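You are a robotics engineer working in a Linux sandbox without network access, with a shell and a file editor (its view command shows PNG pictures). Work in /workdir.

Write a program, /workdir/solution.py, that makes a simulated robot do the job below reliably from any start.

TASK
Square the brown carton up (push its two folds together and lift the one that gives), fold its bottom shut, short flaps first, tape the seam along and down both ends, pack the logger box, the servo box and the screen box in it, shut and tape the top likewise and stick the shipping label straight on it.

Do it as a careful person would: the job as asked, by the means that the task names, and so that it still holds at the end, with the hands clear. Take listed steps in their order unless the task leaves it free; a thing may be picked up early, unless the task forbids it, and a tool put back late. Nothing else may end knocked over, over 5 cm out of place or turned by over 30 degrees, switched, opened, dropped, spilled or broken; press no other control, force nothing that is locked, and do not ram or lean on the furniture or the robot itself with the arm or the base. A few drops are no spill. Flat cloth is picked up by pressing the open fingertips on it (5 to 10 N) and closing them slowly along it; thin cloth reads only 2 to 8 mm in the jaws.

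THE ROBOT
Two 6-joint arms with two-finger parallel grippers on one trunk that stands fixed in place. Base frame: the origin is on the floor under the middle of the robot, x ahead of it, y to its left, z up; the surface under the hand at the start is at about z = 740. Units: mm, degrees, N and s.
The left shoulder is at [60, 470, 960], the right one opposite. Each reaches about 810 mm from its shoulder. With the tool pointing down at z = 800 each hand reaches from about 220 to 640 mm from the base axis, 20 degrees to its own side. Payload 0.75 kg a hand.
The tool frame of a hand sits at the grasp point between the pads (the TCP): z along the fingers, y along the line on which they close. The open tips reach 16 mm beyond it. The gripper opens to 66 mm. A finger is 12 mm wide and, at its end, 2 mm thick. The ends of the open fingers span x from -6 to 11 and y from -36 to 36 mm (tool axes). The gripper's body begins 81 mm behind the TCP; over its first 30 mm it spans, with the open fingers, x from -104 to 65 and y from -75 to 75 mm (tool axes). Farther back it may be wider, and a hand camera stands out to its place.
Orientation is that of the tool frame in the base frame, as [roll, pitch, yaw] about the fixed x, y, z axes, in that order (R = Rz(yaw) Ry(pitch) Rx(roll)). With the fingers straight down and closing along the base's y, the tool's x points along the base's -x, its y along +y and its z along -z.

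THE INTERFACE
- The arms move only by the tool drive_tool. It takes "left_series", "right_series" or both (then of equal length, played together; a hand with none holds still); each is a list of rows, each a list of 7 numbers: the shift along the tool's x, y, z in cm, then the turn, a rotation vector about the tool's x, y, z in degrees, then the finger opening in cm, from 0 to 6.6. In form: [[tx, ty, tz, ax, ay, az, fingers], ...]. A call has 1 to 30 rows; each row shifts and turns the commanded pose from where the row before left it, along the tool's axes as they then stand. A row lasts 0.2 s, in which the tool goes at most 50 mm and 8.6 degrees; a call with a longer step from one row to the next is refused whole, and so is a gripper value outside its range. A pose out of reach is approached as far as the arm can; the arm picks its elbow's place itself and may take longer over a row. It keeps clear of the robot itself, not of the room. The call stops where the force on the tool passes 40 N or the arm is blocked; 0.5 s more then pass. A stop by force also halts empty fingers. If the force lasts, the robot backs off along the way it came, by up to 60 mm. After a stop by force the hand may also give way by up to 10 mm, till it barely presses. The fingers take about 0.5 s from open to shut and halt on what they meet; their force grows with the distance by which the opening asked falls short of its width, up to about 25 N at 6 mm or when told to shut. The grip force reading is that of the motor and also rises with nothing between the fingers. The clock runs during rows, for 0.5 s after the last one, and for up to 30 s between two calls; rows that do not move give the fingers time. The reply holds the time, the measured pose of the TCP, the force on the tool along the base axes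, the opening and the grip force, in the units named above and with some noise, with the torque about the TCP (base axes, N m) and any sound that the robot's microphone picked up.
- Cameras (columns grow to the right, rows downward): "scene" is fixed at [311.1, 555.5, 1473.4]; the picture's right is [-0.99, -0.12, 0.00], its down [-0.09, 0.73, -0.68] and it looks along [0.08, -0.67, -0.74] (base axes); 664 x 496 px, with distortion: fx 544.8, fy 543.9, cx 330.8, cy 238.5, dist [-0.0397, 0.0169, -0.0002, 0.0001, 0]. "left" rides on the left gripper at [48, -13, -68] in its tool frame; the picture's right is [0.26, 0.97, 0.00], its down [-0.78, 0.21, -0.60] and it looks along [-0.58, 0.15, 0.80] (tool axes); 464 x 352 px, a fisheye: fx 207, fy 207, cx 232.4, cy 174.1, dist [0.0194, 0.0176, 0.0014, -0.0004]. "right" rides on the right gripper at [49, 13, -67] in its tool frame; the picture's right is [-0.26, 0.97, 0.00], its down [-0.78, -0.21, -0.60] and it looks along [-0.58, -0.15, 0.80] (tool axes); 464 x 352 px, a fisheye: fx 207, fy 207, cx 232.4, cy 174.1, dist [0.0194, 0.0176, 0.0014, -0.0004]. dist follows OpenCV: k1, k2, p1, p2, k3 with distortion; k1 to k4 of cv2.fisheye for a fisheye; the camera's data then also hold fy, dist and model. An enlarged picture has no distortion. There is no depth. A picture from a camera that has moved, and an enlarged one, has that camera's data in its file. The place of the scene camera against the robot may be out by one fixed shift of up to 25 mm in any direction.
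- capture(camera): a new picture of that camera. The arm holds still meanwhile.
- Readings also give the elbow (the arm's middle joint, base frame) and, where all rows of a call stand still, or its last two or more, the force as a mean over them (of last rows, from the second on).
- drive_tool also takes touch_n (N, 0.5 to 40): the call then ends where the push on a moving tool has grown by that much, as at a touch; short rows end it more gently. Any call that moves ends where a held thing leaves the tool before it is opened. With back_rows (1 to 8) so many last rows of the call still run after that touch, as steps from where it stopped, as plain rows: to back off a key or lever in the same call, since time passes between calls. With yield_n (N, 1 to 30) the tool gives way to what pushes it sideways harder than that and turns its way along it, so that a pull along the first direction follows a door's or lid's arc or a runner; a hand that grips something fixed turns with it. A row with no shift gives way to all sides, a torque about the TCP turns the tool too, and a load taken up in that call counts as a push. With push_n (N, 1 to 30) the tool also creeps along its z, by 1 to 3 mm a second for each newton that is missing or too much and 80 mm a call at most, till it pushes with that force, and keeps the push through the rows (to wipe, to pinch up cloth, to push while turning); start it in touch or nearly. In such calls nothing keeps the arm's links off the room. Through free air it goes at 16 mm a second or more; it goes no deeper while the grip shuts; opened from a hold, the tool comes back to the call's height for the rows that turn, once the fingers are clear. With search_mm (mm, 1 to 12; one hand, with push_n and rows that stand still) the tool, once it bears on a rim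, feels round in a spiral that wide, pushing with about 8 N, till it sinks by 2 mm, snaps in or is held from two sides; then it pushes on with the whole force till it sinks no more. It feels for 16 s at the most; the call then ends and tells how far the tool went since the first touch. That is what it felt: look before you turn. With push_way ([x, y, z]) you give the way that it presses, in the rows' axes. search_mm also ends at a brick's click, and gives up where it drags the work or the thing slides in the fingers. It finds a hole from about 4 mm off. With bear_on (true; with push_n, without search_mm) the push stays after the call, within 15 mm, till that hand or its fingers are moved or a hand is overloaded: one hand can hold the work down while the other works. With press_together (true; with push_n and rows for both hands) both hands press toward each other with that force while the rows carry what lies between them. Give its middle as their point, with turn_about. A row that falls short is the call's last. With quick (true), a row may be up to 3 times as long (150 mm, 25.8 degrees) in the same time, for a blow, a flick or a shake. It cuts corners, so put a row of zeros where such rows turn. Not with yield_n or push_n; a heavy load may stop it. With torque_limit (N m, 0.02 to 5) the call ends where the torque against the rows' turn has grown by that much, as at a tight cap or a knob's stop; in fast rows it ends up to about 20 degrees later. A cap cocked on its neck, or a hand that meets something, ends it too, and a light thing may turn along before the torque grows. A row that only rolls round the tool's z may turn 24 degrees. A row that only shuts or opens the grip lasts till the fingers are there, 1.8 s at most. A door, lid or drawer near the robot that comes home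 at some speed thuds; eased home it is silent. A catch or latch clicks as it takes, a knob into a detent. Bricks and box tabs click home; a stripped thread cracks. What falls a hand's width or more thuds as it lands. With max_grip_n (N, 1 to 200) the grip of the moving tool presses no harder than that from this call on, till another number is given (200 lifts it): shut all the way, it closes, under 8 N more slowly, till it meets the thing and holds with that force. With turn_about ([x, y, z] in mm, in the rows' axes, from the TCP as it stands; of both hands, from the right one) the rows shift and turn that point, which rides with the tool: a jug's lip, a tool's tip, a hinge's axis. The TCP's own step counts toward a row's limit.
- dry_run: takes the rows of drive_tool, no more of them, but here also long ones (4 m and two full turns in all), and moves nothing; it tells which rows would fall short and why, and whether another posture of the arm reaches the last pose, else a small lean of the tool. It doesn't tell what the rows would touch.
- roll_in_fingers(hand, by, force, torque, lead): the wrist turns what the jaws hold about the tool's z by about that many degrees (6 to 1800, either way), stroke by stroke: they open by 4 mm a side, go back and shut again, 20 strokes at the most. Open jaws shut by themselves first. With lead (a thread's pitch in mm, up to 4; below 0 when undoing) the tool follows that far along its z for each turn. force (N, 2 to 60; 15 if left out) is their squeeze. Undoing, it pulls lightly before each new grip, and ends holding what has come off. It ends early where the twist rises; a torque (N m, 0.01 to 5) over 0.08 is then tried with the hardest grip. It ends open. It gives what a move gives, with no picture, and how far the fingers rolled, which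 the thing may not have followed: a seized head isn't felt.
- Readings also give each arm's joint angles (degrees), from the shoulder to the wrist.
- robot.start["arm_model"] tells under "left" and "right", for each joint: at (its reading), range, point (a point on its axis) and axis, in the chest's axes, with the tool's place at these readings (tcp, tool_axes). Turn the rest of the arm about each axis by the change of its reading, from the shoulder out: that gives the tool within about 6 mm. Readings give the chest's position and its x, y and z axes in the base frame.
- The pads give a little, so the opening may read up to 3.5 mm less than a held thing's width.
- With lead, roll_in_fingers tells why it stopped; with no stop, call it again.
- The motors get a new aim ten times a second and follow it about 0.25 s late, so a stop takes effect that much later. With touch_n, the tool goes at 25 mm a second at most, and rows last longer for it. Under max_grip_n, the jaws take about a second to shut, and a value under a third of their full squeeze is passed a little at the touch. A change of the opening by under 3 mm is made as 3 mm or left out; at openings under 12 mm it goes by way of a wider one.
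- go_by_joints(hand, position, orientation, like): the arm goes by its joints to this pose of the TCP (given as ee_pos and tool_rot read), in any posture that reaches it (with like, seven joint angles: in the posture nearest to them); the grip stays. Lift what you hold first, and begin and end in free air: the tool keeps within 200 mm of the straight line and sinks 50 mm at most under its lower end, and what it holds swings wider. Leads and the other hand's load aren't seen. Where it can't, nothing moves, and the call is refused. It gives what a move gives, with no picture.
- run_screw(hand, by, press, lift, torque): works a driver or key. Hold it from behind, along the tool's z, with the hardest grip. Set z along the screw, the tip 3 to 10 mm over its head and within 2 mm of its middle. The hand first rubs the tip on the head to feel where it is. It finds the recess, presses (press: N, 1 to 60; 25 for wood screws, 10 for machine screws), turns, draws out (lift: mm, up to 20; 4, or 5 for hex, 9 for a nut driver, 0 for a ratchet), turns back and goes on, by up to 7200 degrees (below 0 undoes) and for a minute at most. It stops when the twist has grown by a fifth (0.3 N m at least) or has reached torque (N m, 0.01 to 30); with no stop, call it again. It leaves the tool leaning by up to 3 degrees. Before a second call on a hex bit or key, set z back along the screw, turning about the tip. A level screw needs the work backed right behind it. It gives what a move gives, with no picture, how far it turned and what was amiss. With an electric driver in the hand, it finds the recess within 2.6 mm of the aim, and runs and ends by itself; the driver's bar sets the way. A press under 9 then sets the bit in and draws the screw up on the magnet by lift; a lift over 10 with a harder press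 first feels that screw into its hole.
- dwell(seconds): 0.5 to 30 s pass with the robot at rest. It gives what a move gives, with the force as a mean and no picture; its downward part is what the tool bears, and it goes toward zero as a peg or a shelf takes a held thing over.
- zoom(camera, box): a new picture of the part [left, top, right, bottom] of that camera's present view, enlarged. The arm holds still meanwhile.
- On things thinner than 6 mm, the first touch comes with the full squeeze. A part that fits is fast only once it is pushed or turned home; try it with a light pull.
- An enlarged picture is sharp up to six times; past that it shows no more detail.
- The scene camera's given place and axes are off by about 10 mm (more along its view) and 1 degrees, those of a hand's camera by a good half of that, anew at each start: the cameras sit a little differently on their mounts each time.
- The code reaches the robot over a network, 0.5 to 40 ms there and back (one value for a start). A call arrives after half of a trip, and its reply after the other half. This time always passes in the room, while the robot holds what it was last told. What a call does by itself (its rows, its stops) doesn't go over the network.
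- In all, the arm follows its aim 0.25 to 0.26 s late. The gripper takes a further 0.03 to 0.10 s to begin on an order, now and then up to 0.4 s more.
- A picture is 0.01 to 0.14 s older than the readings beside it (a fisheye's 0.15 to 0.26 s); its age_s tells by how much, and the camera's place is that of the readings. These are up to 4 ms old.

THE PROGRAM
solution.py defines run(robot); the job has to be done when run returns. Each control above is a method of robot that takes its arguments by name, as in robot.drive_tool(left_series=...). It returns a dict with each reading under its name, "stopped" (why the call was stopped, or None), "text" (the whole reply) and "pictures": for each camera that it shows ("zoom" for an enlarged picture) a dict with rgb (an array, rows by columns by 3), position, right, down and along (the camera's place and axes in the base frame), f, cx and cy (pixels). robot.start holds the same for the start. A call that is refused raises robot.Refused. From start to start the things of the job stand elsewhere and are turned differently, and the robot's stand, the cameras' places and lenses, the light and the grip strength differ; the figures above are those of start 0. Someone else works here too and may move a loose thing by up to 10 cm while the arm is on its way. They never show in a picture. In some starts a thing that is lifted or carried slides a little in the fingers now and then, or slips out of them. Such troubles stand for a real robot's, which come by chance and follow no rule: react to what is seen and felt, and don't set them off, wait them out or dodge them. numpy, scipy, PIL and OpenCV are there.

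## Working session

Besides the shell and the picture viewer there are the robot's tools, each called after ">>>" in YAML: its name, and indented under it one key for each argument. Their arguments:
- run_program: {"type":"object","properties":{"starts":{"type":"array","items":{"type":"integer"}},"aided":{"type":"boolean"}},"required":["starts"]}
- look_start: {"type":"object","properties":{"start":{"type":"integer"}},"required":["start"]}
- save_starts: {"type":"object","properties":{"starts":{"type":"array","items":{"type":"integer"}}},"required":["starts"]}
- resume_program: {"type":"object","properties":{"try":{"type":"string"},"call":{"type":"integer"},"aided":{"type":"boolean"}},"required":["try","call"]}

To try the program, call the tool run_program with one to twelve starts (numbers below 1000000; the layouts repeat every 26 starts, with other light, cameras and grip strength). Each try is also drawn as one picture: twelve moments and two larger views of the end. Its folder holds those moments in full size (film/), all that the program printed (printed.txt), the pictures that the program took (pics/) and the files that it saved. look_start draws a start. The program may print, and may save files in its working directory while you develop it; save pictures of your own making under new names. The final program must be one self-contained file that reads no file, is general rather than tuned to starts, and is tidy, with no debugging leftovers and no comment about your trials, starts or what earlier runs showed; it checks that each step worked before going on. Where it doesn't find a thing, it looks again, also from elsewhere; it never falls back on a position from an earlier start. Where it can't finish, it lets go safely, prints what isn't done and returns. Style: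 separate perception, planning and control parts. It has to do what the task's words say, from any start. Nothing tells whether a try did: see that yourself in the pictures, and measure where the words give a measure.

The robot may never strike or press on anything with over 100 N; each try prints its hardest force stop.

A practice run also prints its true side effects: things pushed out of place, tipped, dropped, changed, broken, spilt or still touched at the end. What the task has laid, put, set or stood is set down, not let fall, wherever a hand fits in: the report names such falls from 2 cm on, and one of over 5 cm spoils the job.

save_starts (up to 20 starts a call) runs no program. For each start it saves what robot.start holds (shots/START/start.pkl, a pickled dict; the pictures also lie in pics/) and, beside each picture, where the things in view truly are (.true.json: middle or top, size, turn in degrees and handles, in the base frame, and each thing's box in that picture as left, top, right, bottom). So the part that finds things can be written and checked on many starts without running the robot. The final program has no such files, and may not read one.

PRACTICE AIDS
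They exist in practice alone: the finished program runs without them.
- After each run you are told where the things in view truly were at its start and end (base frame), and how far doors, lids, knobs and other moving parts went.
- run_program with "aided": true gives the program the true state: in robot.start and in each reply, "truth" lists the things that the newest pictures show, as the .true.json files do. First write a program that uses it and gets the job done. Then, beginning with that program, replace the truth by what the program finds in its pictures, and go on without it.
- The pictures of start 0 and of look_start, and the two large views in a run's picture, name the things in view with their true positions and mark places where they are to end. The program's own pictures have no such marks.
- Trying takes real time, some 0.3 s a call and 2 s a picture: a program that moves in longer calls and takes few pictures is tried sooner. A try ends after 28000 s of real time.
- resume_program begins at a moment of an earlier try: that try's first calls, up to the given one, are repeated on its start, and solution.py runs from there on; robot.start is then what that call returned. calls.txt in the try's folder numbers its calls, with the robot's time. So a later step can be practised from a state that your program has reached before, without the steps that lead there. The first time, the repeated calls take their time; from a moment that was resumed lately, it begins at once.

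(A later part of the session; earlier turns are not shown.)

>>> run_program:
  starts: [26,27,29,30,33,35,39,47]
  aided: true

```text
start 26: the program ran to its end; ended at 563 s after 415 calls; force stops 0; side effects: none; picture: runs/106_start26/film.png
truly, at the start (base frame, mm): brown carton middle [324.0, -44.0, 742.0], turned -94.0 degrees; logger box middle [542.0, 143.0, 760.0], turned -27.0 degrees; brown carton inside top [284.0, -41.0, 818.0], turned -94.0 degrees; servo box middle [605.0, -196.0, 757.0], turned 141.0 degrees; screen box middle [520.0, -31.0, 755.0], turned 75.0 degrees; shipping label middle [539.0, -322.0, 815.0], turned -87.0 degrees; brown carton left wall middle [327.0, -9.0, 748.0], turned to 2.0 degrees (shut 90.0, open 0.0); brown carton left top flap middle [406.0, -16.0, 748.0], turned to 0.0 degrees (shut 90.0, open 0.0); brown carton left bottom flap middle [247.0, -3.0, 748.0], turned to 0.0 degrees (shut 90.0, open 0.0); brown carton back top flap middle [396.0, -200.0, 751.0], turned to 0.0 degrees (shut 90.0, open 0.0); brown carton back wall middle [312.0, -194.0, 751.0], turned to 178.0 degrees (shut 90.0, open 0.0); brown carton front top flap middle [407.0, -51.0, 742.0], turned to 0.0 degrees (shut 90.0, open 0.0); brown carton front bottom flap middle [240.0, -38.0, 742.0], turned to 0.0 degrees (shut 90.0, open 0.0); brown carton back bottom flap middle [229.0, -187.0, 751.0], turned to 0.0 degrees (shut 90.0, open 0.0); label feeder middle [565.0, -320.0, 777.0], turned -87.0 degrees; red tape gun middle [458.0, -501.0, 769.0], turned 3.0 degrees
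truly, at the end (base frame, mm): brown carton middle [314.0, -61.0, 861.0], turned -141.0 degrees; logger box middle [399.0, 457.0, 760.0], turned 89.0 degrees; servo box middle [605.0, -196.0, 757.0], turned 141.0 degrees; screen box middle [552.0, -105.0, 755.0], turned 37.0 degrees; shipping label middle [539.0, -322.0, 815.0], turned -87.0 degrees; brown carton front bottom flap middle [333.0, -85.0, 930.0], turned to 52.2 degrees (shut 90.0, open 0.0); brown carton right bottom flap middle [305.0, -166.0, 905.0], turned to 87.8 degrees (shut 90.0, open 0.0); brown carton back bottom flap middle [393.0, -156.0, 930.0], turned to 52.3 degrees (shut 90.0, open 0.0); brown carton left bottom flap middle [421.0, -75.0, 905.0], turned to 87.8 degrees (shut 90.0, open 0.0); brown carton right wall middle [276.0, -191.0, 861.0], turned to 90.8 degrees (shut 90.0, open 0.0); brown carton back wall middle [412.0, -180.0, 861.0], turned to 89.2 degrees (shut 90.0, open 0.0); brown carton left wall middle [450.0, -50.0, 861.0], turned to 90.8 degrees (shut 90.0, open 0.0); brown carton front top flap middle [315.0, -64.0, 778.0], turned to 4.1 degrees (shut 90.0, open 0.0); brown carton right top flap middle [276.0, -191.0, 781.0], turned to 0.0 degrees (shut 90.0, open 0.0); brown carton back top flap middle [412.0, -179.0, 778.0], turned to 0.3 degrees (shut 90.0, open 0.0); brown carton left top flap middle [449.0, -51.0, 782.0], turned to 1.0 degrees (shut 90.0, open 0.0)
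truly, parts that move: brown carton left wall turns from 90 (shut) to 0 (open) degrees: 2 at the start, 2 to 135 on the way, 90.8 at the end; brown carton left top flap turns from 90 (shut) to 0 (open) degrees: 0 at the start, 0 to 1.1 on the way, 1 at the end; brown carton left bottom flap turns from 90 (shut) to 0 (open) degrees: 0 at the start, 0 to 93.9 on the way, 87.8 at the end; brown carton back top flap turns from 90 (shut) to 0 (open) degrees: 0 at the start, -5.3 to 4.4 on the way, 0.3 at the end; brown carton back wall turns from 90 (shut) to 0 (open) degrees: 178 at the start, 45 to 178 on the way, 89.2 at the end; brown carton front top flap turns from 90 (shut) to 0 (open) degrees: 0 at the start, -3.3 to 14.3 on the way, 4.1 at the end; brown carton front bottom flap turns from 90 (shut) to 0 (open) degrees: 0 at the start, 0 to 90.3 on the way, 52.2 at the end; brown carton back bottom flap turns from 90 (shut) to 0 (open) degrees: 0 at the start, -1.9 to 90.3 on the way, 52.3 at the end
FAILED taping the bottom: the right hand cannot reach [419. -81. 924.] | 415 calls 563s sim 726s real

start 27: the program ran to its end; ended at 684 s after 512 calls; force stops 2, the hardest at 40 N; side effects: boxed screen broken; parcel back bottom is still touched; parcel gun is still touched; picture: runs/106_start27/film.png
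truly, at the start (base frame, mm): brown carton middle [347.0, -39.0, 742.0], turned -81.0 degrees; logger box middle [364.0, 184.0, 760.0], turned -50.0 degrees; brown carton inside top [308.0, -45.0, 818.0], turned -81.0 degrees; servo box middle [584.0, 179.0, 757.0], turned -78.0 degrees; screen box middle [569.0, -72.0, 755.0], turned -10.0 degrees; shipping label middle [604.0, -261.0, 815.0], turned -72.0 degrees; brown carton back bottom flap middle [288.0, -200.0, 751.0], turned to 0.0 degrees (shut 90.0, open 0.0); brown carton back wall middle [371.0, -187.0, 751.0], turned to 178.0 degrees (shut 90.0, open 0.0); brown carton back top flap middle [454.0, -174.0, 751.0], turned to 0.0 degrees (shut 90.0, open 0.0); brown carton front bottom flap middle [265.0, -52.0, 742.0], turned to 0.0 degrees (shut 90.0, open 0.0); brown carton left wall middle [342.0, -4.0, 748.0], turned to 2.0 degrees (shut 90.0, open 0.0); brown carton left bottom flap middle [263.0, -17.0, 748.0], turned to 0.0 degrees (shut 90.0, open 0.0); brown carton left top flap middle [421.0, 8.0, 748.0], turned to 0.0 degrees (shut 90.0, open 0.0); brown carton front top flap middle [430.0, -26.0, 742.0], turned to 0.0 degrees (shut 90.0, open 0.0); label feeder middle [628.0, -254.0, 777.0], turned -72.0 degrees
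truly, at the end (base frame, mm): brown carton middle [288.0, -127.0, 864.0], turned -169.0 degrees; logger box middle [362.0, 429.0, 760.0], turned -97.0 degrees; brown carton inside top [303.0, -202.0, 904.0], turned -169.0 degrees; servo box middle [584.0, 179.0, 757.0], turned -78.0 degrees; screen box middle [487.0, -347.0, 755.0], turned 16.0 degrees; shipping label middle [604.0, -261.0, 815.0], turned -72.0 degrees; brown carton back bottom flap middle [305.0, -241.0, 911.0], turned to 88.1 degrees (shut 90.0, open 0.0); brown carton right bottom flap middle [228.0, -218.0, 908.0], turned to 89.6 degrees (shut 90.0, open 0.0); red tape gun middle [363.0, -216.0, 1065.0], turned -63.0 degrees; brown carton front bottom flap middle [296.0, -164.0, 910.0], turned to 89.5 degrees (shut 90.0, open 0.0); brown carton back wall middle [311.0, -279.0, 865.0], turned to 92.2 degrees (shut 90.0, open 0.0); brown carton left bottom flap middle [372.0, -187.0, 904.0], turned to 89.7 degrees (shut 90.0, open 0.0); brown carton left wall middle [409.0, -182.0, 861.0], turned to 87.8 degrees (shut 90.0, open 0.0); brown carton right top flap middle [188.0, -224.0, 787.0], turned to 0.7 degrees (shut 90.0, open 0.0); brown carton front top flap middle [286.0, -130.0, 780.0], turned to 4.6 degrees (shut 90.0, open 0.0); brown carton left top flap middle [407.0, -183.0, 782.0], turned to 0.8 degrees (shut 90.0, open 0.0)
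truly, parts that move: brown carton back bottom flap turns from 90 (shut) to 0 (open) degrees: 0 at the start, -1.9 to 90.3 on the way, 88.1 at the end; brown carton back wall turns from 90 (shut) to 0 (open) degrees: 178 at the start, 45 to 178 on the way, 92.2 at the end; brown carton back top flap turns from 90 (shut) to 0 (open) degrees: 0 at the start, -0.6 to 7.2 on the way, 2.4 at the end; brown carton front bottom flap turns from 90 (shut) to 0 (open) degrees: 0 at the start, 0 to 90.3 on the way, 89.5 at the end; brown carton left wall turns from 90 (shut) to 0 (open) degrees: 2 at the start, 2 to 135 on the way, 87.8 at the end; brown carton left bottom flap turns from 90 (shut) to 0 (open) degrees: 0 at the start, 0 to 94 on the way, 89.7 at the end; brown carton left top flap turns from 90 (shut) to 0 (open) degrees: 0 at the start, 0 to 0.9 on the way, 0.8 at the end; brown carton front top flap turns from 90 (shut) to 0 (open) degrees: 0 at the start, -3.7 to 7.1 on the way, 4.6 at the end
FAILED taping the bottom: the left hand cannot reach [ 257. -166.  976.] | 512 calls 684s sim 867s real

start 29: the program ran to its end; ended at 95 s after 79 calls; force stops 0; side effects: boxed logger is still touched; picture: runs/106_start29/film.png
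truly, at the start (base frame, mm): brown carton middle [415.0, -155.0, 742.0], turned -90.0 degrees; logger box middle [556.0, 28.0, 760.0], turned -103.0 degrees; brown carton inside top [375.0, -155.0, 818.0], turned -90.0 degrees; servo box middle [569.0, 125.0, 757.0], turned 154.0 degrees; screen box middle [627.0, -256.0, 755.0], turned -9.0 degrees; shipping label middle [630.0, -380.0, 815.0], turned -90.0 degrees; brown carton back wall middle [415.0, -305.0, 751.0], turned to 178.0 degrees (shut 90.0, open 0.0); brown carton back top flap middle [499.0, -305.0, 751.0], turned to 0.0 degrees (shut 90.0, open 0.0); brown carton back bottom flap middle [331.0, -305.0, 751.0], turned to 0.0 degrees (shut 90.0, open 0.0); brown carton left bottom flap middle [335.0, -120.0, 748.0], turned to 0.0 degrees (shut 90.0, open 0.0); label feeder middle [656.0, -380.0, 777.0], turned -90.0 degrees; brown carton left wall middle [415.0, -120.0, 748.0], turned to 2.0 degrees (shut 90.0, open 0.0); red tape gun middle [449.0, -546.0, 769.0], turned 10.0 degrees; brown carton front top flap middle [499.0, -155.0, 742.0], turned to 0.0 degrees (shut 90.0, open 0.0); brown carton left top flap middle [495.0, -120.0, 748.0], turned to 0.0 degrees (shut 90.0, open 0.0); brown carton front bottom flap middle [331.0, -155.0, 742.0], turned to 0.0 degrees (shut 90.0, open 0.0)
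truly, at the end (base frame, mm): brown carton middle [415.0, -155.0, 742.0], turned -90.0 degrees; logger box middle [550.0, 35.0, 814.0], turned -103.0 degrees; brown carton inside top [375.0, -155.0, 818.0], turned -90.0 degrees; servo box middle [569.0, 125.0, 757.0], turned 154.0 degrees; screen box middle [627.0, -256.0, 755.0], turned -9.0 degrees; shipping label middle [630.0, -380.0, 815.0], turned -90.0 degrees; brown carton left top flap middle [495.0, -120.0, 748.0], turned to 0.0 degrees (shut 90.0, open 0.0); brown carton left wall middle [415.0, -120.0, 748.0], turned to 2.0 degrees (shut 90.0, open 0.0); brown carton front top flap middle [499.0, -155.0, 742.0], turned to 0.0 degrees (shut 90.0, open 0.0); brown carton left bottom flap middle [335.0, -120.0, 748.0], turned to 0.0 degrees (shut 90.0, open 0.0); brown carton back bottom flap middle [331.0, -305.0, 751.0], turned to 0.0 degrees (shut 90.0, open 0.0); yellow cloth middle [627.0, 292.0, 763.0], its own corners [[720.0, 302.0, 741.0], [681.0, 239.0, 741.0], [572.0, 251.0, 741.0], [597.0, 388.0, 750.0]], 22% lying open; brown carton back wall middle [415.0, -305.0, 751.0], turned to 178.0 degrees (shut 90.0, open 0.0); brown carton front bottom flap middle [331.0, -155.0, 742.0], turned to 0.0 degrees (shut 90.0, open 0.0); red tape gun middle [449.0, -546.0, 769.0], turned 10.0 degrees; carton leaflet middle [844.0, -100.0, 873.0], turned -90.0 degrees
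truly, parts that move: brown carton back wall turns from 90 (shut) to 0 (open) degrees: 178 at the start, 178 to 178 on the way, 178 at the end; brown carton back top flap turns from 90 (shut) to 0 (open) degrees: 0 at the start, 0 to 0 on the way, 0 at the end; brown carton back bottom flap turns from 90 (shut) to 0 (open) degrees: 0 at the start, 0 to 0 on the way, 0 at the end; brown carton left bottom flap turns from 90 (shut) to 0 (open) degrees: 0 at the start, 0 to 0 on the way, 0 at the end; brown carton left wall turns from 90 (shut) to 0 (open) degrees: 2 at the start, 2 to 2 on the way, 2 at the end; brown carton front top flap turns from 90 (shut) to 0 (open) degrees: 0 at the start, 0 to 0 on the way, 0 at the end; brown carton left top flap turns from 90 (shut) to 0 (open) degrees: 0 at the start, 0 to 0 on the way, 0 at the end; brown carton front bottom flap turns from 90 (shut) to 0 (open) degrees: 0 at the start, 0 to 0 on the way, 0 at the end
FAILED making room: the robot refuses a move: it found no way there; nothing moved | 79 calls 95s sim 115s real

start 30: the program ran to its end; ended at 623 s after 464 calls; force stops 0; side effects: none; picture: runs/106_start30/film.png
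truly, at the start (base frame, mm): brown carton middle [371.0, -70.0, 742.0], turned -66.0 degrees; logger box middle [365.0, 207.0, 760.0], turned 55.0 degrees; brown carton inside top [335.0, -86.0, 818.0], turned -66.0 degrees; servo box middle [574.0, 119.0, 757.0], turned 179.0 degrees; screen box middle [638.0, -90.0, 755.0], turned -134.0 degrees; shipping label middle [626.0, -242.0, 815.0], turned -108.0 degrees; brown carton front bottom flap middle [295.0, -103.0, 742.0], turned to 0.0 degrees (shut 90.0, open 0.0); brown carton back bottom flap middle [355.0, -241.0, 751.0], turned to 0.0 degrees (shut 90.0, open 0.0); brown carton left wall middle [357.0, -38.0, 748.0], turned to 2.0 degrees (shut 90.0, open 0.0); brown carton left bottom flap middle [284.0, -70.0, 748.0], turned to 0.0 degrees (shut 90.0, open 0.0); brown carton left top flap middle [430.0, -5.0, 748.0], turned to 0.0 degrees (shut 90.0, open 0.0); brown carton back wall middle [432.0, -207.0, 751.0], turned to 178.0 degrees (shut 90.0, open 0.0); brown carton front top flap middle [448.0, -36.0, 742.0], turned to 0.0 degrees (shut 90.0, open 0.0); brown carton back top flap middle [508.0, -173.0, 751.0], turned to 0.0 degrees (shut 90.0, open 0.0); label feeder middle [651.0, -249.0, 777.0], turned -108.0 degrees; red tape gun middle [497.0, -474.0, 769.0], turned -11.0 degrees
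truly, at the end (base frame, mm): brown carton middle [379.0, -70.0, 861.0], turned -143.0 degrees; logger box middle [373.0, 435.0, 760.0], turned 84.0 degrees; servo box middle [553.0, 253.0, 757.0], turned -113.0 degrees; screen box middle [501.0, -342.0, 755.0], turned -164.0 degrees; shipping label middle [626.0, -242.0, 815.0], turned -108.0 degrees; brown carton right wall middle [336.0, -199.0, 861.0], turned to 89.5 degrees (shut 90.0, open 0.0); brown carton right bottom flap middle [366.0, -176.0, 905.0], turned to 86.6 degrees (shut 90.0, open 0.0); brown carton back bottom flap middle [455.0, -173.0, 936.0], turned to 41.6 degrees (shut 90.0, open 0.0); brown carton back wall middle [471.0, -193.0, 861.0], turned to 90.5 degrees (shut 90.0, open 0.0); brown carton right top flap middle [336.0, -199.0, 782.0], turned to -0.0 degrees (shut 90.0, open 0.0); red tape gun middle [496.0, -471.0, 769.0], turned -10.0 degrees; brown carton front bottom flap middle [397.0, -93.0, 931.0], turned to 50.5 degrees (shut 90.0, open 0.0); brown carton back top flap middle [470.0, -192.0, 778.0], turned to 1.6 degrees (shut 90.0, open 0.0); brown carton left bottom flap middle [483.0, -86.0, 905.0], turned to 87.3 degrees (shut 90.0, open 0.0); brown carton front top flap middle [379.0, -71.0, 778.0], turned to 1.8 degrees (shut 90.0, open 0.0); yellow cloth middle [627.0, 392.0, 763.0], its own corners [[720.0, 402.0, 741.0], [681.0, 339.0, 741.0], [572.0, 351.0, 741.0], [597.0, 488.0, 750.0]], 22% lying open
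truly, parts that move: brown carton front bottom flap turns from 90 (shut) to 0 (open) degrees: 0 at the start, 0 to 90.3 on the way, 50.5 at the end; brown carton back bottom flap turns from 90 (shut) to 0 (open) degrees: 0 at the start, -0.8 to 90.3 on the way, 41.6 at the end; brown carton left wall turns from 90 (shut) to 0 (open) degrees: 2 at the start, 2 to 135 on the way, 89.5 at the end; brown carton left bottom flap turns from 90 (shut) to 0 (open) degrees: 0 at the start, 0 to 93 on the way, 87.3 at the end; brown carton left top flap turns from 90 (shut) to 0 (open) degrees: 0 at the start, 0 to 0 on the way, 0 at the end; brown carton back wall turns from 90 (shut) to 0 (open) degrees: 178 at the start, 45 to 178 on the way, 90.5 at the end; brown carton front top flap turns from 90 (shut) to 0 (open) degrees: 0 at the start, -4.8 to 6.6 on the way, 1.8 at the end; brown carton back top flap turns from 90 (shut) to 0 (open) degrees: 0 at the start, -0.3 to 4.4 on the way, 1.6 at the end
FAILED taping the bottom: the carton is not to be found | 464 calls 623s sim 773s real

start 33: the program ran to its end; ended at 214 s after 168 calls; force stops 0; side effects: boxed servo is still touched; picture: runs/106_start33/film.png
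truly, at the start (base frame, mm): brown carton middle [371.0, -67.0, 742.0], turned -81.0 degrees; logger box middle [454.0, 226.0, 760.0], turned 148.0 degrees; brown carton inside top [332.0, -74.0, 818.0], turned -81.0 degrees; servo box middle [647.0, 112.0, 757.0], turned 126.0 degrees; screen box middle [565.0, 6.0, 755.0], turned -163.0 degrees; shipping label middle [628.0, -237.0, 815.0], turned -84.0 degrees; brown carton back bottom flap middle [313.0, -229.0, 751.0], turned to 0.0 degrees (shut 90.0, open 0.0); brown carton front bottom flap middle [288.0, -81.0, 742.0], turned to 0.0 degrees (shut 90.0, open 0.0); brown carton left bottom flap middle [287.0, -45.0, 748.0], turned to 0.0 degrees (shut 90.0, open 0.0); brown carton back wall middle [395.0, -215.0, 751.0], turned to 178.0 degrees (shut 90.0, open 0.0); brown carton left wall middle [365.0, -32.0, 748.0], turned to 2.0 degrees (shut 90.0, open 0.0); brown carton back top flap middle [478.0, -201.0, 751.0], turned to 0.0 degrees (shut 90.0, open 0.0); brown carton front top flap middle [454.0, -54.0, 742.0], turned to 0.0 degrees (shut 90.0, open 0.0); brown carton left top flap middle [444.0, -19.0, 748.0], turned to 0.0 degrees (shut 90.0, open 0.0); label feeder middle [654.0, -234.0, 777.0], turned -84.0 degrees
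truly, at the end (base frame, mm): brown carton middle [323.0, 76.0, 742.0], turned -90.0 degrees; logger box middle [460.0, 426.0, 760.0], turned 84.0 degrees; brown carton inside top [283.0, 76.0, 818.0], turned -90.0 degrees; servo box middle [672.0, 134.0, 812.0], turned 99.0 degrees; screen box middle [515.0, -324.0, 755.0], turned -163.0 degrees; shipping label middle [628.0, -237.0, 815.0], turned -84.0 degrees; carton leaflet middle [879.0, 100.0, 873.0], turned -78.0 degrees; brown carton left top flap middle [403.0, 111.0, 748.0], turned to 0.0 degrees (shut 90.0, open 0.0); brown carton front top flap middle [407.0, 76.0, 742.0], turned to -0.0 degrees (shut 90.0, open 0.0); yellow cloth middle [627.0, 392.0, 763.0], its own corners [[720.0, 402.0, 741.0], [681.0, 339.0, 741.0], [572.0, 351.0, 741.0], [597.0, 488.0, 750.0]], 22% lying open; red tape gun middle [498.0, -458.0, 769.0], turned 16.0 degrees; brown carton back top flap middle [406.0, -74.0, 751.0], turned to 0.0 degrees (shut 90.0, open 0.0); brown carton left wall middle [323.0, 111.0, 748.0], turned to 2.0 degrees (shut 90.0, open 0.0); brown carton right top flap middle [402.0, -109.0, 744.0], turned to -0.0 degrees (shut 90.0, open 0.0); label feeder middle [654.0, -234.0, 777.0], turned -84.0 degrees; brown carton right wall middle [322.0, -109.0, 744.0], turned to 2.0 degrees (shut 90.0, open 0.0)
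truly, parts that move: brown carton back bottom flap turns from 90 (shut) to 0 (open) degrees: 0 at the start, 0 to 0 on the way, 0 at the end; brown carton front bottom flap turns from 90 (shut) to 0 (open) degrees: 0 at the start, 0 to 0 on the way, -0 at the end; brown carton left bottom flap turns from 90 (shut) to 0 (open) degrees: 0 at the start, 0 to 0 on the way, 0 at the end; brown carton back wall turns from 90 (shut) to 0 (open) degrees: 178 at the start, 178 to 178 on the way, 178 at the end; brown carton left wall turns from 90 (shut) to 0 (open) degrees: 2 at the start, 2 to 2 on the way, 2 at the end; brown carton back top flap turns from 90 (shut) to 0 (open) degrees: 0 at the start, 0 to 0 on the way, 0 at the end; brown carton front top flap turns from 90 (shut) to 0 (open) degrees: 0 at the start, 0 to 0 on the way, -0 at the end; brown carton left top flap turns from 90 (shut) to 0 (open) degrees: 0 at the start, 0 to 0 on the way, 0 at the end
FAILED making room: the robot refuses a move: it found no way there; nothing moved | 168 calls 214s sim 239s real

start 35: the program ran to its end; ended at 131 s after 105 calls; force stops 0; side effects: boxed logger is still touched; picture: runs/106_start35/film.png
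truly, at the start (base frame, mm): brown carton middle [415.0, -55.0, 742.0], turned -90.0 degrees; logger box middle [611.0, 29.0, 760.0], turned -148.0 degrees; brown carton inside top [375.0, -55.0, 818.0], turned -90.0 degrees; servo box middle [583.0, 161.0, 757.0], turned 103.0 degrees; screen box middle [674.0, -129.0, 755.0], turned -108.0 degrees; shipping label middle [630.0, -280.0, 815.0], turned -90.0 degrees; brown carton back wall middle [415.0, -205.0, 751.0], turned to 178.0 degrees (shut 90.0, open 0.0); brown carton back bottom flap middle [331.0, -205.0, 751.0], turned to 0.0 degrees (shut 90.0, open 0.0); brown carton left bottom flap middle [335.0, -20.0, 748.0], turned to 0.0 degrees (shut 90.0, open 0.0); brown carton left wall middle [415.0, -20.0, 748.0], turned to 2.0 degrees (shut 90.0, open 0.0); brown carton back top flap middle [499.0, -205.0, 751.0], turned to 0.0 degrees (shut 90.0, open 0.0); brown carton front bottom flap middle [331.0, -55.0, 742.0], turned to 0.0 degrees (shut 90.0, open 0.0); red tape gun middle [449.0, -446.0, 769.0], turned 10.0 degrees; brown carton left top flap middle [495.0, -20.0, 748.0], turned to 0.0 degrees (shut 90.0, open 0.0); brown carton front top flap middle [499.0, -55.0, 742.0], turned to 0.0 degrees (shut 90.0, open 0.0); label feeder middle [656.0, -280.0, 777.0], turned -90.0 degrees
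truly, at the end (base frame, mm): brown carton middle [321.0, 77.0, 742.0], turned -90.0 degrees; logger box middle [603.0, 35.0, 814.0], turned -149.0 degrees; servo box middle [583.0, 161.0, 757.0], turned 103.0 degrees; screen box middle [674.0, -129.0, 755.0], turned -108.0 degrees; shipping label middle [630.0, -280.0, 815.0], turned -90.0 degrees; brown carton front top flap middle [405.0, 77.0, 742.0], turned to -0.0 degrees (shut 90.0, open 0.0); brown carton left top flap middle [401.0, 113.0, 748.0], turned to 0.0 degrees (shut 90.0, open 0.0); brown carton back top flap middle [406.0, -72.0, 751.0], turned to 0.0 degrees (shut 90.0, open 0.0); carton leaflet middle [844.0, 0.0, 873.0], turned -90.0 degrees; brown carton right top flap middle [403.0, -108.0, 744.0], turned to -0.0 degrees (shut 90.0, open 0.0); brown carton left wall middle [321.0, 112.0, 748.0], turned to 2.0 degrees (shut 90.0, open 0.0); red tape gun middle [449.0, -446.0, 769.0], turned 10.0 degrees; brown carton back wall middle [322.0, -73.0, 751.0], turned to 178.0 degrees (shut 90.0, open 0.0); brown carton right wall middle [323.0, -108.0, 744.0], turned to 2.0 degrees (shut 90.0, open 0.0); yellow cloth middle [627.0, 392.0, 763.0], its own corners [[720.0, 402.0, 741.0], [681.0, 339.0, 741.0], [572.0, 351.0, 741.0], [597.0, 488.0, 750.0]], 22% lying open; brown carton left bottom flap middle [241.0, 111.0, 748.0], turned to 0.0 degrees (shut 90.0, open 0.0)
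truly, parts that move: brown carton back wall turns from 90 (shut) to 0 (open) degrees: 178 at the start, 177 to 178 on the way, 178 at the end; brown carton back bottom flap turns from 90 (shut) to 0 (open) degrees: 0 at the start, 0 to 0 on the way, 0 at the end; brown carton left bottom flap turns from 90 (shut) to 0 (open) degrees: 0 at the start, 0 to 0 on the way, 0 at the end; brown carton left wall turns from 90 (shut) to 0 (open) degrees: 2 at the start, 2 to 2.9 on the way, 2 at the end; brown carton back top flap turns from 90 (shut) to 0 (open) degrees: 0 at the start, 0 to 0 on the way, 0 at the end; brown carton front bottom flap turns from 90 (shut) to 0 (open) degrees: 0 at the start, 0 to 0 on the way, -0 at the end; brown carton left top flap turns from 90 (shut) to 0 (open) degrees: 0 at the start, 0 to 0 on the way, 0 at the end; brown carton front top flap turns from 90 (shut) to 0 (open) degrees: 0 at the start, 0 to 0 on the way, -0 at the end
FAILED making room: the robot refuses a move: it found no way there; nothing moved | 105 calls 131s sim 154s real

start 39: the program ran to its end; ended at 968 s after 734 calls; force stops 1, the hardest at 40 N; side effects: none; picture: runs/106_start39/film.png
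truly, at the start (base frame, mm): brown carton middle [400.0, -186.0, 742.0], turned -104.0 degrees; logger box middle [416.0, 98.0, 760.0], turned 150.0 degrees; brown carton inside top [361.0, -176.0, 818.0], turned -104.0 degrees; servo box middle [609.0, 55.0, 757.0], turned -127.0 degrees; screen box middle [640.0, -103.0, 755.0], turned -38.0 degrees; shipping label middle [611.0, -282.0, 815.0], turned -85.0 degrees; brown carton back wall middle [362.0, -331.0, 751.0], turned to 178.0 degrees (shut 90.0, open 0.0); brown carton back top flap middle [444.0, -352.0, 751.0], turned to 0.0 degrees (shut 90.0, open 0.0); brown carton left bottom flap middle [331.0, -132.0, 748.0], turned to 0.0 degrees (shut 90.0, open 0.0); brown carton back bottom flap middle [281.0, -310.0, 751.0], turned to 0.0 degrees (shut 90.0, open 0.0); brown carton left wall middle [409.0, -152.0, 748.0], turned to 2.0 degrees (shut 90.0, open 0.0); brown carton front bottom flap middle [319.0, -165.0, 742.0], turned to 0.0 degrees (shut 90.0, open 0.0); brown carton front top flap middle [481.0, -207.0, 742.0], turned to 0.0 degrees (shut 90.0, open 0.0); brown carton left top flap middle [486.0, -172.0, 748.0], turned to 0.0 degrees (shut 90.0, open 0.0); label feeder middle [637.0, -280.0, 777.0], turned -85.0 degrees; red tape gun middle [460.0, -550.0, 769.0], turned 35.0 degrees
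truly, at the end (base frame, mm): brown carton middle [275.0, -241.0, 861.0], turned -147.0 degrees; logger box middle [457.0, 428.0, 760.0], turned -96.0 degrees; brown carton inside top [317.0, -306.0, 901.0], turned -147.0 degrees; servo box middle [517.0, 517.0, 757.0], turned -84.0 degrees; screen box middle [488.0, -353.0, 755.0], turned 12.0 degrees; shipping label middle [611.0, -282.0, 815.0], turned -85.0 degrees; brown carton right bottom flap middle [256.0, -343.0, 903.0], turned to 89.8 degrees (shut 90.0, open 0.0); brown carton back bottom flap middle [343.0, -335.0, 907.0], turned to 90.1 degrees (shut 90.0, open 0.0); brown carton back wall middle [363.0, -367.0, 861.0], turned to 87.6 degrees (shut 90.0, open 0.0); brown carton front bottom flap middle [296.0, -274.0, 907.0], turned to 90.1 degrees (shut 90.0, open 0.0); brown carton right wall middle [225.0, -365.0, 861.0], turned to 92.4 degrees (shut 90.0, open 0.0); brown carton left bottom flap middle [382.0, -266.0, 903.0], turned to 89.8 degrees (shut 90.0, open 0.0); brown carton left wall middle [414.0, -244.0, 861.0], turned to 92.4 degrees (shut 90.0, open 0.0); brown carton front top flap middle [276.0, -242.0, 778.0], turned to 1.6 degrees (shut 90.0, open 0.0); brown carton left top flap middle [414.0, -244.0, 782.0], turned to 0.0 degrees (shut 90.0, open 0.0); red tape gun middle [493.0, -539.0, 769.0], turned 30.0 degrees
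truly, parts that move: brown carton back wall turns from 90 (shut) to 0 (open) degrees: 178 at the start, 45 to 178 on the way, 87.6 at the end; brown carton back top flap turns from 90 (shut) to 0 (open) degrees: 0 at the start, -0.5 to 4 on the way, 1.5 at the end; brown carton left bottom flap turns from 90 (shut) to 0 (open) degrees: 0 at the start, 0 to 94.5 on the way, 89.8 at the end; brown carton back bottom flap turns from 90 (shut) to 0 (open) degrees: 0 at the start, -1.6 to 90.3 on the way, 90.1 at the end; brown carton left wall turns from 90 (shut) to 0 (open) degrees: 2 at the start, 2 to 135 on the way, 92.4 at the end; brown carton front bottom flap turns from 90 (shut) to 0 (open) degrees: 0 at the start, 0 to 90.3 on the way, 90.1 at the end; brown carton front top flap turns from 90 (shut) to 0 (open) degrees: 0 at the start, -1.2 to 4.2 on the way, 1.6 at the end; brown carton left top flap turns from 90 (shut) to 0 (open) degrees: 0 at the start, 0 to 0 on the way, 0 at the end
FAILED taping the bottom: the carton is not to be found | 734 calls 968s sim 1123s real

start 47: the program ran to its end; ended at 529 s after 397 calls; force stops 0; side effects: none; picture: runs/106_start47/film.png
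truly, at the start (base frame, mm): brown carton middle [294.0, 29.0, 742.0], turned -103.0 degrees; logger box middle [526.0, 27.0, 760.0], turned 50.0 degrees; brown carton inside top [256.0, 38.0, 818.0], turned -103.0 degrees; servo box middle [462.0, -125.0, 757.0], turned 115.0 degrees; screen box middle [450.0, 214.0, 755.0], turned -43.0 degrees; shipping label middle [488.0, -264.0, 815.0], turned -96.0 degrees; brown carton back top flap middle [341.0, -136.0, 751.0], turned to 0.0 degrees (shut 90.0, open 0.0); brown carton back wall middle [259.0, -117.0, 751.0], turned to 178.0 degrees (shut 90.0, open 0.0); brown carton left wall middle [302.0, 63.0, 748.0], turned to 2.0 degrees (shut 90.0, open 0.0); brown carton left top flap middle [380.0, 45.0, 748.0], turned to 0.0 degrees (shut 90.0, open 0.0); brown carton left bottom flap middle [225.0, 82.0, 748.0], turned to 0.0 degrees (shut 90.0, open 0.0); brown carton front top flap middle [376.0, 10.0, 742.0], turned to 0.0 degrees (shut 90.0, open 0.0); brown carton back bottom flap middle [178.0, -97.0, 751.0], turned to 0.0 degrees (shut 90.0, open 0.0); brown carton front bottom flap middle [213.0, 49.0, 742.0], turned to 0.0 degrees (shut 90.0, open 0.0); label feeder middle [514.0, -267.0, 777.0], turned -96.0 degrees; yellow cloth middle [527.0, 393.0, 763.0], its own corners [[620.0, 402.0, 741.0], [581.0, 339.0, 741.0], [472.0, 351.0, 741.0], [497.0, 488.0, 750.0]], 22% lying open
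truly, at the end (base frame, mm): brown carton middle [255.0, -204.0, 861.0], turned -107.0 degrees; logger box middle [368.0, 431.0, 760.0], turned 83.0 degrees; brown carton inside top [328.0, -226.0, 901.0], turned -107.0 degrees; servo box middle [551.0, -136.0, 757.0], turned 124.0 degrees; screen box middle [547.0, 221.0, 755.0], turned -26.0 degrees; shipping label middle [488.0, -264.0, 815.0], turned -96.0 degrees; brown carton right bottom flap middle [306.0, -299.0, 912.0], turned to 76.9 degrees (shut 90.0, open 0.0); brown carton right wall middle [294.0, -335.0, 861.0], turned to 88.7 degrees (shut 90.0, open 0.0); brown carton back bottom flap middle [400.0, -252.0, 945.0], turned to 1.1 degrees (shut 90.0, open 0.0); brown carton front bottom flap middle [266.0, -207.0, 944.0], turned to 17.5 degrees (shut 90.0, open 0.0); brown carton back wall middle [400.0, -252.0, 861.0], turned to 91.3 degrees (shut 90.0, open 0.0); brown carton right top flap middle [294.0, -335.0, 782.0], turned to 0.1 degrees (shut 90.0, open 0.0); brown carton left bottom flap middle [349.0, -157.0, 907.0], turned to 84.5 degrees (shut 90.0, open 0.0); brown carton back top flap middle [400.0, -253.0, 778.0], turned to -0.3 degrees (shut 90.0, open 0.0); brown carton front top flap middle [255.0, -204.0, 778.0], turned to 1.2 degrees (shut 90.0, open 0.0); red tape gun middle [468.0, -451.0, 769.0], turned -15.0 degrees
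truly, parts that move: brown carton back top flap turns from 90 (shut) to 0 (open) degrees: 0 at the start, -0.8 to 5.3 on the way, -0.3 at the end; brown carton back wall turns from 90 (shut) to 0 (open) degrees: 178 at the start, 45 to 178 on the way, 91.3 at the end; brown carton left wall turns from 90 (shut) to 0 (open) degrees: 2 at the start, 2 to 135 on the way, 88.7 at the end; brown carton left top flap turns from 90 (shut) to 0 (open) degrees: 0 at the start, 0 to 0 on the way, 0 at the end; brown carton left bottom flap turns from 90 (shut) to 0 (open) degrees: 0 at the start, 0 to 94.9 on the way, 84.5 at the end; brown carton front top flap turns from 90 (shut) to 0 (open) degrees: 0 at the start, -2.6 to 7.1 on the way, 1.2 at the end; brown carton back bottom flap turns from 90 (shut) to 0 (open) degrees: 0 at the start, 0 to 6.4 on the way, 1.1 at the end; brown carton front bottom flap turns from 90 (shut) to 0 (open) degrees: 0 at the start, 0 to 45.1 on the way, 17.5 at the end
FAILED folding the short bottom flaps: the carton is not to be found | 397 calls 529s sim 599s real
```

```bash
cd /workdir && cat > tmp/L <<'E'
#!/bin/bash
# L START [from-pattern] [n] [width]: newest log of that start
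d=$(ls -d /workdir/runs/*_start$1 | sort | tail -1)
grep -v -E "enter |SAVED" $d/log.txt | awk -v p="${2:-.}" '$0~p{f=1} f' | head -${3:-60} | sed 's/ c\[[^]]*\] fw\[[^]]*\]//; s/ vz[-0-9.]*//; s/ top [-0-9 ]*$//; s/\.0\b//g; s/ [0-9]*s\]/]/' | cut -c1-${4:-150}
E
tmp/L 27 "making room" 22; echo; tmp/L 27 "taping the bottom" 70
```

```text
[66] ===== making room
[66] stage logger box left [370 430 760] room 44.53 tilt 0.00 2
[69]   see logger box [369 184.3 39.4] share 0.77 err [5 0.3 -0.6] z760 t0
[73] at box | L [369 185 781] e[-0 1 0 0 0 0] F[-3 2 -1] g66
[74] gap 51.00
[77]   in hand logger box [5.2 -1.5 21.3] tilt 0 gap 51.00 
[79] put | L [368 430 782] e[-2 0 1 -0 -0 -0] F[-4 0 -4] g51
[83]   see logger box [367.8 429.9 -7.2] share 0.66 err [5.8 0.9 -0.2] z760 t0
[83] left []
[83] grips [-122.7 0 12.9] [0.7 0 -0.7] [271.5 0 20] [0.9 0 -0.3]
[92]   see carton [351 -39.4 -80.8 2.6] share 0.94 u-80.9/-0.00 th2 bot - -0 0 0
[100] beside | L [330 88 753] e[-0 -0 0 -0 0 0] F[0 -1 -4] g0 | R [394 -314 760] e[-1 -0 -0 -0 -0 -0] F[-1 -0 -1] g0
[102] clamped | L [331 80 754] e[-1 -1 1 -0 -0 -0] F[1 4 -0] g0 | R [394 -306 760] e[-0 1 -0 -0 -0 0] F[-1 -7 -1] g0
[103] carried | L [319 199 761] e[-5 -3 -0 -0 -0 -1] F[0 5 -0] g0 | R [321 -191 766] e[-3 0 -2 -0 0 0] F[-2 -7 -2] g0
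[112]   see carton [326.6 77.2 -90.2 2.6] share 0.94 u-89.7/-0.00 th2 bot 0 -0 0 0
[112] stage screen box right [490 -350 755] room 16.81 tilt 40.00 4
[117]   see screen box [573.8 -75.2 169.3] share 0.70 err [4.8 -3.2 -0.7] z755 t0
[125] at box | R [568 -76 767] e[-0 -2 -1 -0 0 -0] F[5 5 -4] g66
[126] >> heard: crack
[126] gap 44.40
[132]   in hand screen box [5.8 3.6 10.4] tilt 0 gap 44.40 
[134] put | R [486 -351 768] e[1 1 1 0 -0 -0] F[2 2 -1] g44

[289] ===== taping the bottom
[297]   see carton [334.6 -152 -49.5 87.8 47.1 81.5 -0.1 81.4] share 0.76 u-138.9/-0.00 th87.4 bot 49 85 -0 89
[304] pinned | L [283 -154 920] e[0 -1 1 -1 -1 -1] F[-3 7 13] g0 | R [434 -160 1013] e[0 0 2 0 -0 -0] F[-5 -4 -3] g36
[304]    true u-138.9/-0.00 th87.4 bot 90 90 -0 90
[316] both | L [283 -154 920] e[0 -1 1 -1 -1 -0] F[-2 5 15] g0 | R [384 -102 924] e[-4 4 1 0 -1 -1] F[1 -2 8] g36
[316]    true u-138.9/0.00 th87.4 bot 90 90 90 90
[322] left only | L [329 -207 947] e[0 0 1 0 -0 -0] F[0 -2 15] g64 | R [447 -175 1054] e[1 -1 1 -0 -0 -0] F[8 6 5] g36
[322]    true u-138.8/-0.00 th87.4 bot 90 90 90 90
[326]   see carton [337.5 -153.7 -49.4 87.5 90 90 90 90] share 0.95 u-138.9/-0.00 th87.4 bot 90 90 90 90
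[331]   see tape gun [550.8 -481.4 13.7] share 0.77 err [2.8 -1.4 0.7] z769 t0
[339] gap 21.80
[345]    gun p[-41 21 24] pv35 ip-0.1 roller[480 28 -102] ph40 gap22 u-138.9/-0.00 th87.4 bot 90 90 90 90
[352]    gun p[-38 15 29] pv38 ip0 roller[2 134 -47] ph79 gap22 u-138.9/-0.00 th87.4 bot 90 90 90 90
[353] roll [125 -50 78 0 0 0] e [0.9 -0.3 0.7] [-0.1 0 0] F [4.5 24.9 -1.3] gap 21.80
[354] >> heard: rip, rip
[354] roll [95 13.3 78 4 90 13] e [4.8 9.7 -8.6] [1.7 -0.6 1.5] F [-3.9 -11.2 -5.2] gap 24.10
[357]    gun p[-38 22 29] pv39 ip8.2 roller[0 118 5] ph72 gap24 u-139/-0.00 th87.4 bot 90 90 90 90
[358] roll [45 13.3 78 4 90 13] e [0.7 -2.3 0.3] [0.1 -0.2 -0.1] F [2.6 12.3 7.9] gap 21.80
[360] STOP stopped in row 3 (left hand): the force on the tool passed its limit at 40 N (the readings are from after the 
[360] >> heard: snap
[361] roll [-70 13.3 78 4 90 13] e [-11.8 27 10.1] [5.6 0.9 2] F [-5.2 29.2 7.1] gap 24.90
[362] STOP stopped in row 3 (left hand): the force on the tool passed its limit at 40 N (the readings are from after the 
[363] STOP stopped in row 19 (left hand): the arm was blocked (hand on something outside); the commanded pose is now the 
[366]    gun p[-41 19 30] pv40 ip4.2 roller[-23 -20 28] ph67 gap23 u-153.4/-0.07 th87.4 bot 90 90 89 90
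[367] roll [-132 8 76 0 90 8] e [-31.4 67.4 31.5] [14 3 5.2] F [-8.7 28.3 10] gap 23.20
[368] roll [-133 -7 37 0 180 0] e [-21 58.7 14.3] [11.8 1.6 4.4] F [-0.2 3.8 -0.3] gap 21.80
[372] roll [-125 -7 37 0 180 0] e [0.9 -1.4 -1.9] [-0.1 -0.2 -0.2] F [-4.9 -6.8 -6.2] gap 21.50
[375]    gun p[-54 16 14] pv22 ip-1.1 roller[61 -133 -9] ph38 gap22 u-169.3/-0.00 th87.6 bot 90 90 90 90
[376] roll [-125 -48 41 -11 180 7] e [-0.4 13.3 10.5] [2.4 -0.5 0.1] F [1.3 -1.7 1] gap 21.50
[379]    gun p[-53 16 13] pv22 ip-0.8 roller[60 -88 -5] ph27 gap22 u-169.3/-0.00 th87.6 bot 90 90 90 90
[380] roll [-125 -48 51 -11 180 5] e [0 1.9 9.7] [0.9 -0.3 -0.2] F [-2.7 -6 -5.8] gap 21.50
[381] roll [-125 -48 55 -11 180 5] e [-1.4 0.6 6.5] [0.4 -0.1 -0] F [-2.6 -6.2 -7.1] gap 21.50
[382] roll [-125 -48 59 -11 180 5] e [1.3 -0.8 3.9] [0.1 0.1 -0.5] F [-1 -9.6 -5.4] gap 21.50
[385]    gun p[-53 16 14] pv22 ip-0.8 roller[62 -94 -21] ph47 gap22 u-168.3/0.00 th87.6 bot 90 90 90 90
[396]    gun p[-53 20 25] pv35 ip-3.5 roller[492 119 -114] ph40 gap22 u-169.8/0.00 th87.8 bot 90 - 89 90
[426]   see tape gun [609.5 -420.4 10.8] share 0.58 err [4.5 -3.4 -0.2] z769 t0
[432] tape .....................................................................
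[432] TAPE 0 0 0
[438]   see carton [308.9 -206.9 -77.8 89.1 87.3 90 85.3 90] share 0.64 u-169.8/-0.00 th87.8 bot 90 90 89 90
[446]   see carton [306 -206.6 -80 88.9 87.3 90 85.3 90] share 0.80 u-169.8/-0.00 th87.8 bot 90 90 89 90
[454] pinned | L [261 -182 921] e[1 -1 1 -1 -0 0] F[3 -3 13] g0 | R [387 -265 1011] e[-0 -1 0 0 -0 0] F[4 3 2] g36
[454]    true u-169.8/-0.00 th87.8 bot 90 90 89 90
[466] both | L [262 -182 920] e[1 -1 1 -1 -0 0] F[1 -1 11] g0 | R [376 -194 924] e[1 0 1 0 -0 -0] F[4 2 18] g36
[466]    true u-169.7/-0.00 th87.8 bot 90 90 90 90
[473] left only | L [273 -252 947] e[-1 -1 1 -0 -0 0] F[-3 6 15] g64 | R [392 -283 1054] e[1 -0 0 -0 -0 -0] F[-1 -1 -2] g36
[473]    true u-169.8/-0.00 th87.8 bot 90 90 90 90
[477]   see carton [304.9 -207 -80.2 88.9 90 90 90 90] share 0.77 u-169.7/-0.00 th87.8 bot 90 90 90 90
[482]   see tape gun [608 -418.9 11.5] share 0.74 err [3 -1.9 0.5] z769 t0
[491] gap 21.80
[497]    gun p[-41 21 -1] pv4 ip-0.1 roller[303 403 -7] ph6 gap22 u-169.6/-0.00 th87.8 bot 90 90 90 90
[505]    gun p[-41 14 5] pv7 ip-0.2 roller[93 126 -14] ph79 gap22 u-169.7/-0.00 th87.8 bot 90 90 90 90
[506] roll [125 -50 78 0 0 0] e [-0.6 -0.6 0.1] [-0.1 -0.1 -0] F [-1.7 15.2 -3.6] gap 21.80
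[507] roll [95 13.3 78 4 90 13] e [8.4 -3.3 -12.9] [-1.3 -1.5 0] F [0.8 -11.1 -8.1] gap 21.80
[510]    gun p[-44 14 9] pv13 ip-0.3 roller[85 69 25] ph85 gap22 u-169.4/-0.00 th87.8 bot 90 90 90 90
[511] roll [45 13.3 78 4 90 13] e [2.9 -1 -11.3] [-0.4 -0.6 0.2] F [-1.5 12.5 -2.2] gap 21.80
[512] FAILED taping the bottom: the left hand cannot reach [ 257. -166.  976.]
```

```bash
cd /workdir && tmp/L 26 "taping the bottom" 60 140| grep -v "true u"; echo; tmp/L 30 "taping the bottom" 60 140| grep -v "true u"
```

```text
[290] ===== taping the bottom
[298]   see carton [336.6 -151.8 -49.6 90.9 45.6 82.1 -0.1 80.8] share 0.71 u-139.2/-0.00 th90.5 bot 48 87 -0 86
[306] pinned | L [285 -154 920] e[0 -1 1 -1 -1 -0] F[2 -14 11] g0 | R [436 -161 1011] e[0 -0 0 -0 -0 -0] F[3 2 -0] g36
[318] both | L [283 -153 919] e[-2 0 -0 -0 -0 -0] F[-0 -0 11] g0 | R [385 -103 924] e[-5 3 0 0 -1 -1] F[-6 -11 12] g37
[322] left only | L [331 -207 947] e[0 -0 1 0 -1 -1] F[-0 5 12] g64 | R [449 -177 1055] e[1 -2 1 -0 0 0] F[-12 -9 -8] g36
[326]   see carton [331.9 -143.9 -49.5 90.7 90 90 90 90] share 0.97 u-139.1/0.00 th90.7 bot 89 90 90 90
[331]   see tape gun [456.3 -504.4 4] share 0.60 err [-1.7 -3.4 1] z769 t0
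[337] gap 21.80
[343]    gun p[-45 22 -1] pv3 ip0.1 roller[476 -52 -5] ph6 gap22 u-139.1/-0.00 th90.7 bot 89 90 90 90
[349]    gun p[-40 19 3] pv4 ip-0.6 roller[101 128 -9] ph80 gap22 u-139.1/-0.00 th90.7 bot 89 90 90 90
[350] roll [125 -50 78 0 0 0] e [-2.7 1.8 1.9] [0.6 0.1 0.3] F [4 25.9 -1.2] gap 21.80
[351] roll [95 13.3 78 4 90 13] e [4.8 -7.2 -14.6] [-2.5 -1 -0.3] F [-3.6 -19.4 -9.7] gap 21.80
[354]    gun p[-45 19 8] pv10 ip-0.5 roller[91 69 25] ph86 gap22 u-138.7/-0.00 th90.4 bot 89 90 90 90
[355] roll [45 13.3 78 4 90 13] e [3.1 -2.3 -13.7] [-0.8 -0.3 -0.2] F [4.3 18.6 -0.2] gap 21.80
[358] roll [-70 13.3 78 4 90 13] e [-0.2 -2.3 -8.3] [-0.3 0.1 0.1] F [3.2 13.2 -1.8] gap 21.80
[366]    gun p[-46 18 7] pv10 ip-0.8 roller[87 -96 31] ph84 gap22 u-141.1/0.00 th91.7 bot 89 90 90 90
[367] roll [-132 8 76 0 90 8] e [-3.1 -0.6 -3.1] [0.2 0.5 0] F [2.5 11.8 -0.5] gap 21.80
[368] roll [-133 -7 37 0 180 0] e [-2.9 -3.9 -2.5] [-1.9 1 -0.5] F [3.3 5.5 -0.7] gap 21.80
[372] roll [-125 -7 37 0 180 0] e [0.8 -0.3 0] [0.2 -0.4 0.2] F [-3.1 -6.4 -8.5] gap 21.80
[375]    gun p[-47 17 7] pv10 ip-0.3 roller[91 -146 9] ph37 gap22 u-141.1/0.00 th91.7 bot 89 90 90 90
[376] roll [-125 -48 41 -11 180 7] e [4.4 5.3 6.9] [1.8 -0.7 -0.5] F [2.3 -2.4 2] gap 21.80
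[379]    gun p[-47 17 7] pv9 ip-0.8 roller[96 -112 4] ph26 gap22 u-141.1/0.00 th91.7 bot 89 90 90 90
[380] roll [-125 -48 51 -11 180 5] e [-0.1 4.6 2.6] [1 -0.1 0.2] F [-3.1 -6.7 -8.2] gap 21.80
[381] roll [-125 -48 55 -11 180 5] e [-0.9 2.3 1.4] [0.5 -0 0.2] F [-1.7 -6.9 -7.7] gap 21.80
[382] roll [-125 -48 59 -11 180 5] e [0.3 0.9 0] [0 0 0.1] F [-1.7 -7.4 -7] gap 21.80
[385]    gun p[-47 17 7] pv10 ip-0.7 roller[92 -101 -7] ph45 gap22 u-141.1/0.00 th91.7 bot 89 90 90 90
[395]    gun p[-46 22 30] pv39 ip0.1 roller[482 -43 -126] ph46 gap22 u-141.2/-0.00 th90.8 bot - 88 52 88
[401]   see tape gun [460.2 -502.8 4.7] share 0.57 err [-1.8 -2.8 0.7] z769 t0
[407] tape ...........................................................###..##...
[407] TAPE 0 0 23
[413]   see carton [364.1 -125.3 -51.4 90.8 87.2 90 90.3 90.1] share 0.62 u-141.1/-0.00 th90.8 bot 52 88 52 88
[415] FAILED taping the bottom: the right hand cannot reach [419. -81. 924.]

[315] ===== taping the bottom
[323]   see carton [335.3 -149.9 -48.6 88.4 47.8 84.4 0.2 81.9] share 0.80 u-138.2/0.00 th88.4 bot 50 86 -0 88
[332] pinned | L [282 -153 919] e[-2 -1 -1 -1 -1 -1] F[-1 -8 12] g0 | R [435 -156 1012] e[1 1 1 0 -0 0] F[3 2 1] g36
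[344] both | L [282 -153 918] e[-2 -1 -1 -1 -1 -1] F[-1 -1 12] g0 | R [384 -101 923] e[-3 3 -1 0 -1 -1] F[-1 -5 10] g37
[348] left only | L [330 -206 946] e[-0 -1 -0 0 -1 -0] F[-2 5 13] g64 | R [447 -171 1055] e[0 -1 2 -0 0 -0] F[1 0 0] g36
[351]   see carton [335.3 -148.4 -48.3 88.2 90 90 90 90] share 0.94 u-137.4/-0.00 th87.5 bot 89 90 90 90
[356]   see tape gun [487.5 -476.9 349.3] share 0.77 err [-9.5 -2.9 0.3] z769 t0
[364] gap 22.00
[370]    gun p[-49 24 8] pv14 ip0.9 roller[487 -50 -38] ph23 gap22 u-137.5/0.00 th87.5 bot 90 90 90 90
[376]    gun p[-42 25 11] pv19 ip0.2 roller[63 140 -30] ph79 gap22 u-137.4/-0.00 th87.4 bot 90 90 90 90
[377] roll [125 -50 78 0 0 0] e [1.7 1.2 -0.5] [0.1 -0.2 0.3] F [5.9 26.9 -1.4] gap 21.80
[378] roll [95 13.3 78 4 90 13] e [6 -7.8 -13] [-2.3 -0.6 -0.3] F [-3.7 -17.8 -8.5] gap 21.80
[381]    gun p[-44 25 10] pv19 ip0.4 roller[70 78 18] ph85 gap22 u-137.5/-0.00 th87.4 bot 90 90 90 90
[382] roll [45 13.3 78 4 90 13] e [4 -3.6 -12.7] [-0.9 -0.4 0] F [4.1 19.3 0.9] gap 21.80
[385] roll [-70 13.3 78 4 90 13] e [1.1 -1.1 -7.1] [-0 -0.3 -0.1] F [3.2 13.1 -1.5] gap 21.80
[393]    gun p[-46 25 9] pv19 ip0.4 roller[65 -82 22] ph82 gap22 u-147/-0.00 th88.1 bot 90 90 52 90
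[394] roll [-132 8 76 0 90 8] e [-2.8 1.1 -4.4] [0.1 0.5 0] F [2.6 10.3 -2.1] gap 21.80
[395] roll [-133 -7 37 0 180 0] e [-1.9 -4.7 -5.5] [-1.7 1.1 -0.7] F [4.4 6 -2] gap 21.80
[398] roll [-125 -7 37 0 180 0] e [1.4 0.9 2.4] [0.2 -0.5 -0.1] F [-3.9 -6 -7] gap 21.80
[401]    gun p[-50 22 13] pv20 ip0.7 roller[67 -127 6] ph36 gap22 u-147.1/-0.00 th88.1 bot 90 90 52 90
[402] roll [-125 -48 41 -11 180 7] e [2 6.6 7.9] [2.3 -0.8 0] F [2.2 -2.1 1.2] gap 21.80
[405]    gun p[-51 20 13] pv20 ip-0.1 roller[66 -94 -2] ph26 gap22 u-147.1/-0.00 th88.1 bot 90 90 52 90
[406] roll [-125 -48 51 -11 180 5] e [1.4 3 1.9] [1.1 -0.3 -0] F [-3.1 -6.8 -5.9] gap 21.80
[407] roll [-125 -48 55 -11 180 5] e [1.3 2.3 1.3] [0.4 -0.4 0.2] F [-3.4 -7.7 -6.1] gap 21.80
[408] roll [-125 -48 59 -11 180 5] e [0.1 2.5 1.3] [0.5 0.1 0.2] F [-3.2 -6.8 -6.1] gap 21.80
[411]    gun p[-50 22 12] pv20 ip-0.4 roller[66 -87 -15] ph46 gap22 u-147.1/-0.00 th88.1 bot 90 90 52 90
[422]    gun p[-51 24 19] pv29 ip0.7 roller[509 -34 -96] ph43 gap22 u-142.8/-0.00 th89.5 bot 50 87 42 87
[428]   see tape gun [486.5 -474.1 350.4] share 0.83 err [-9.5 -3.1 0.4] z769 t0
[434] tape #########################....##......................................
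[434] TAPE 57 81 0
[443]   see carton [414.9 -138.6 -53.3 86.2 92.6 90 77.3 90] share 0.57 u-142.8/-0.00 th89.5 bot 50 87 42 87
[464] FAILED taping the bottom: the carton is not to be found
```

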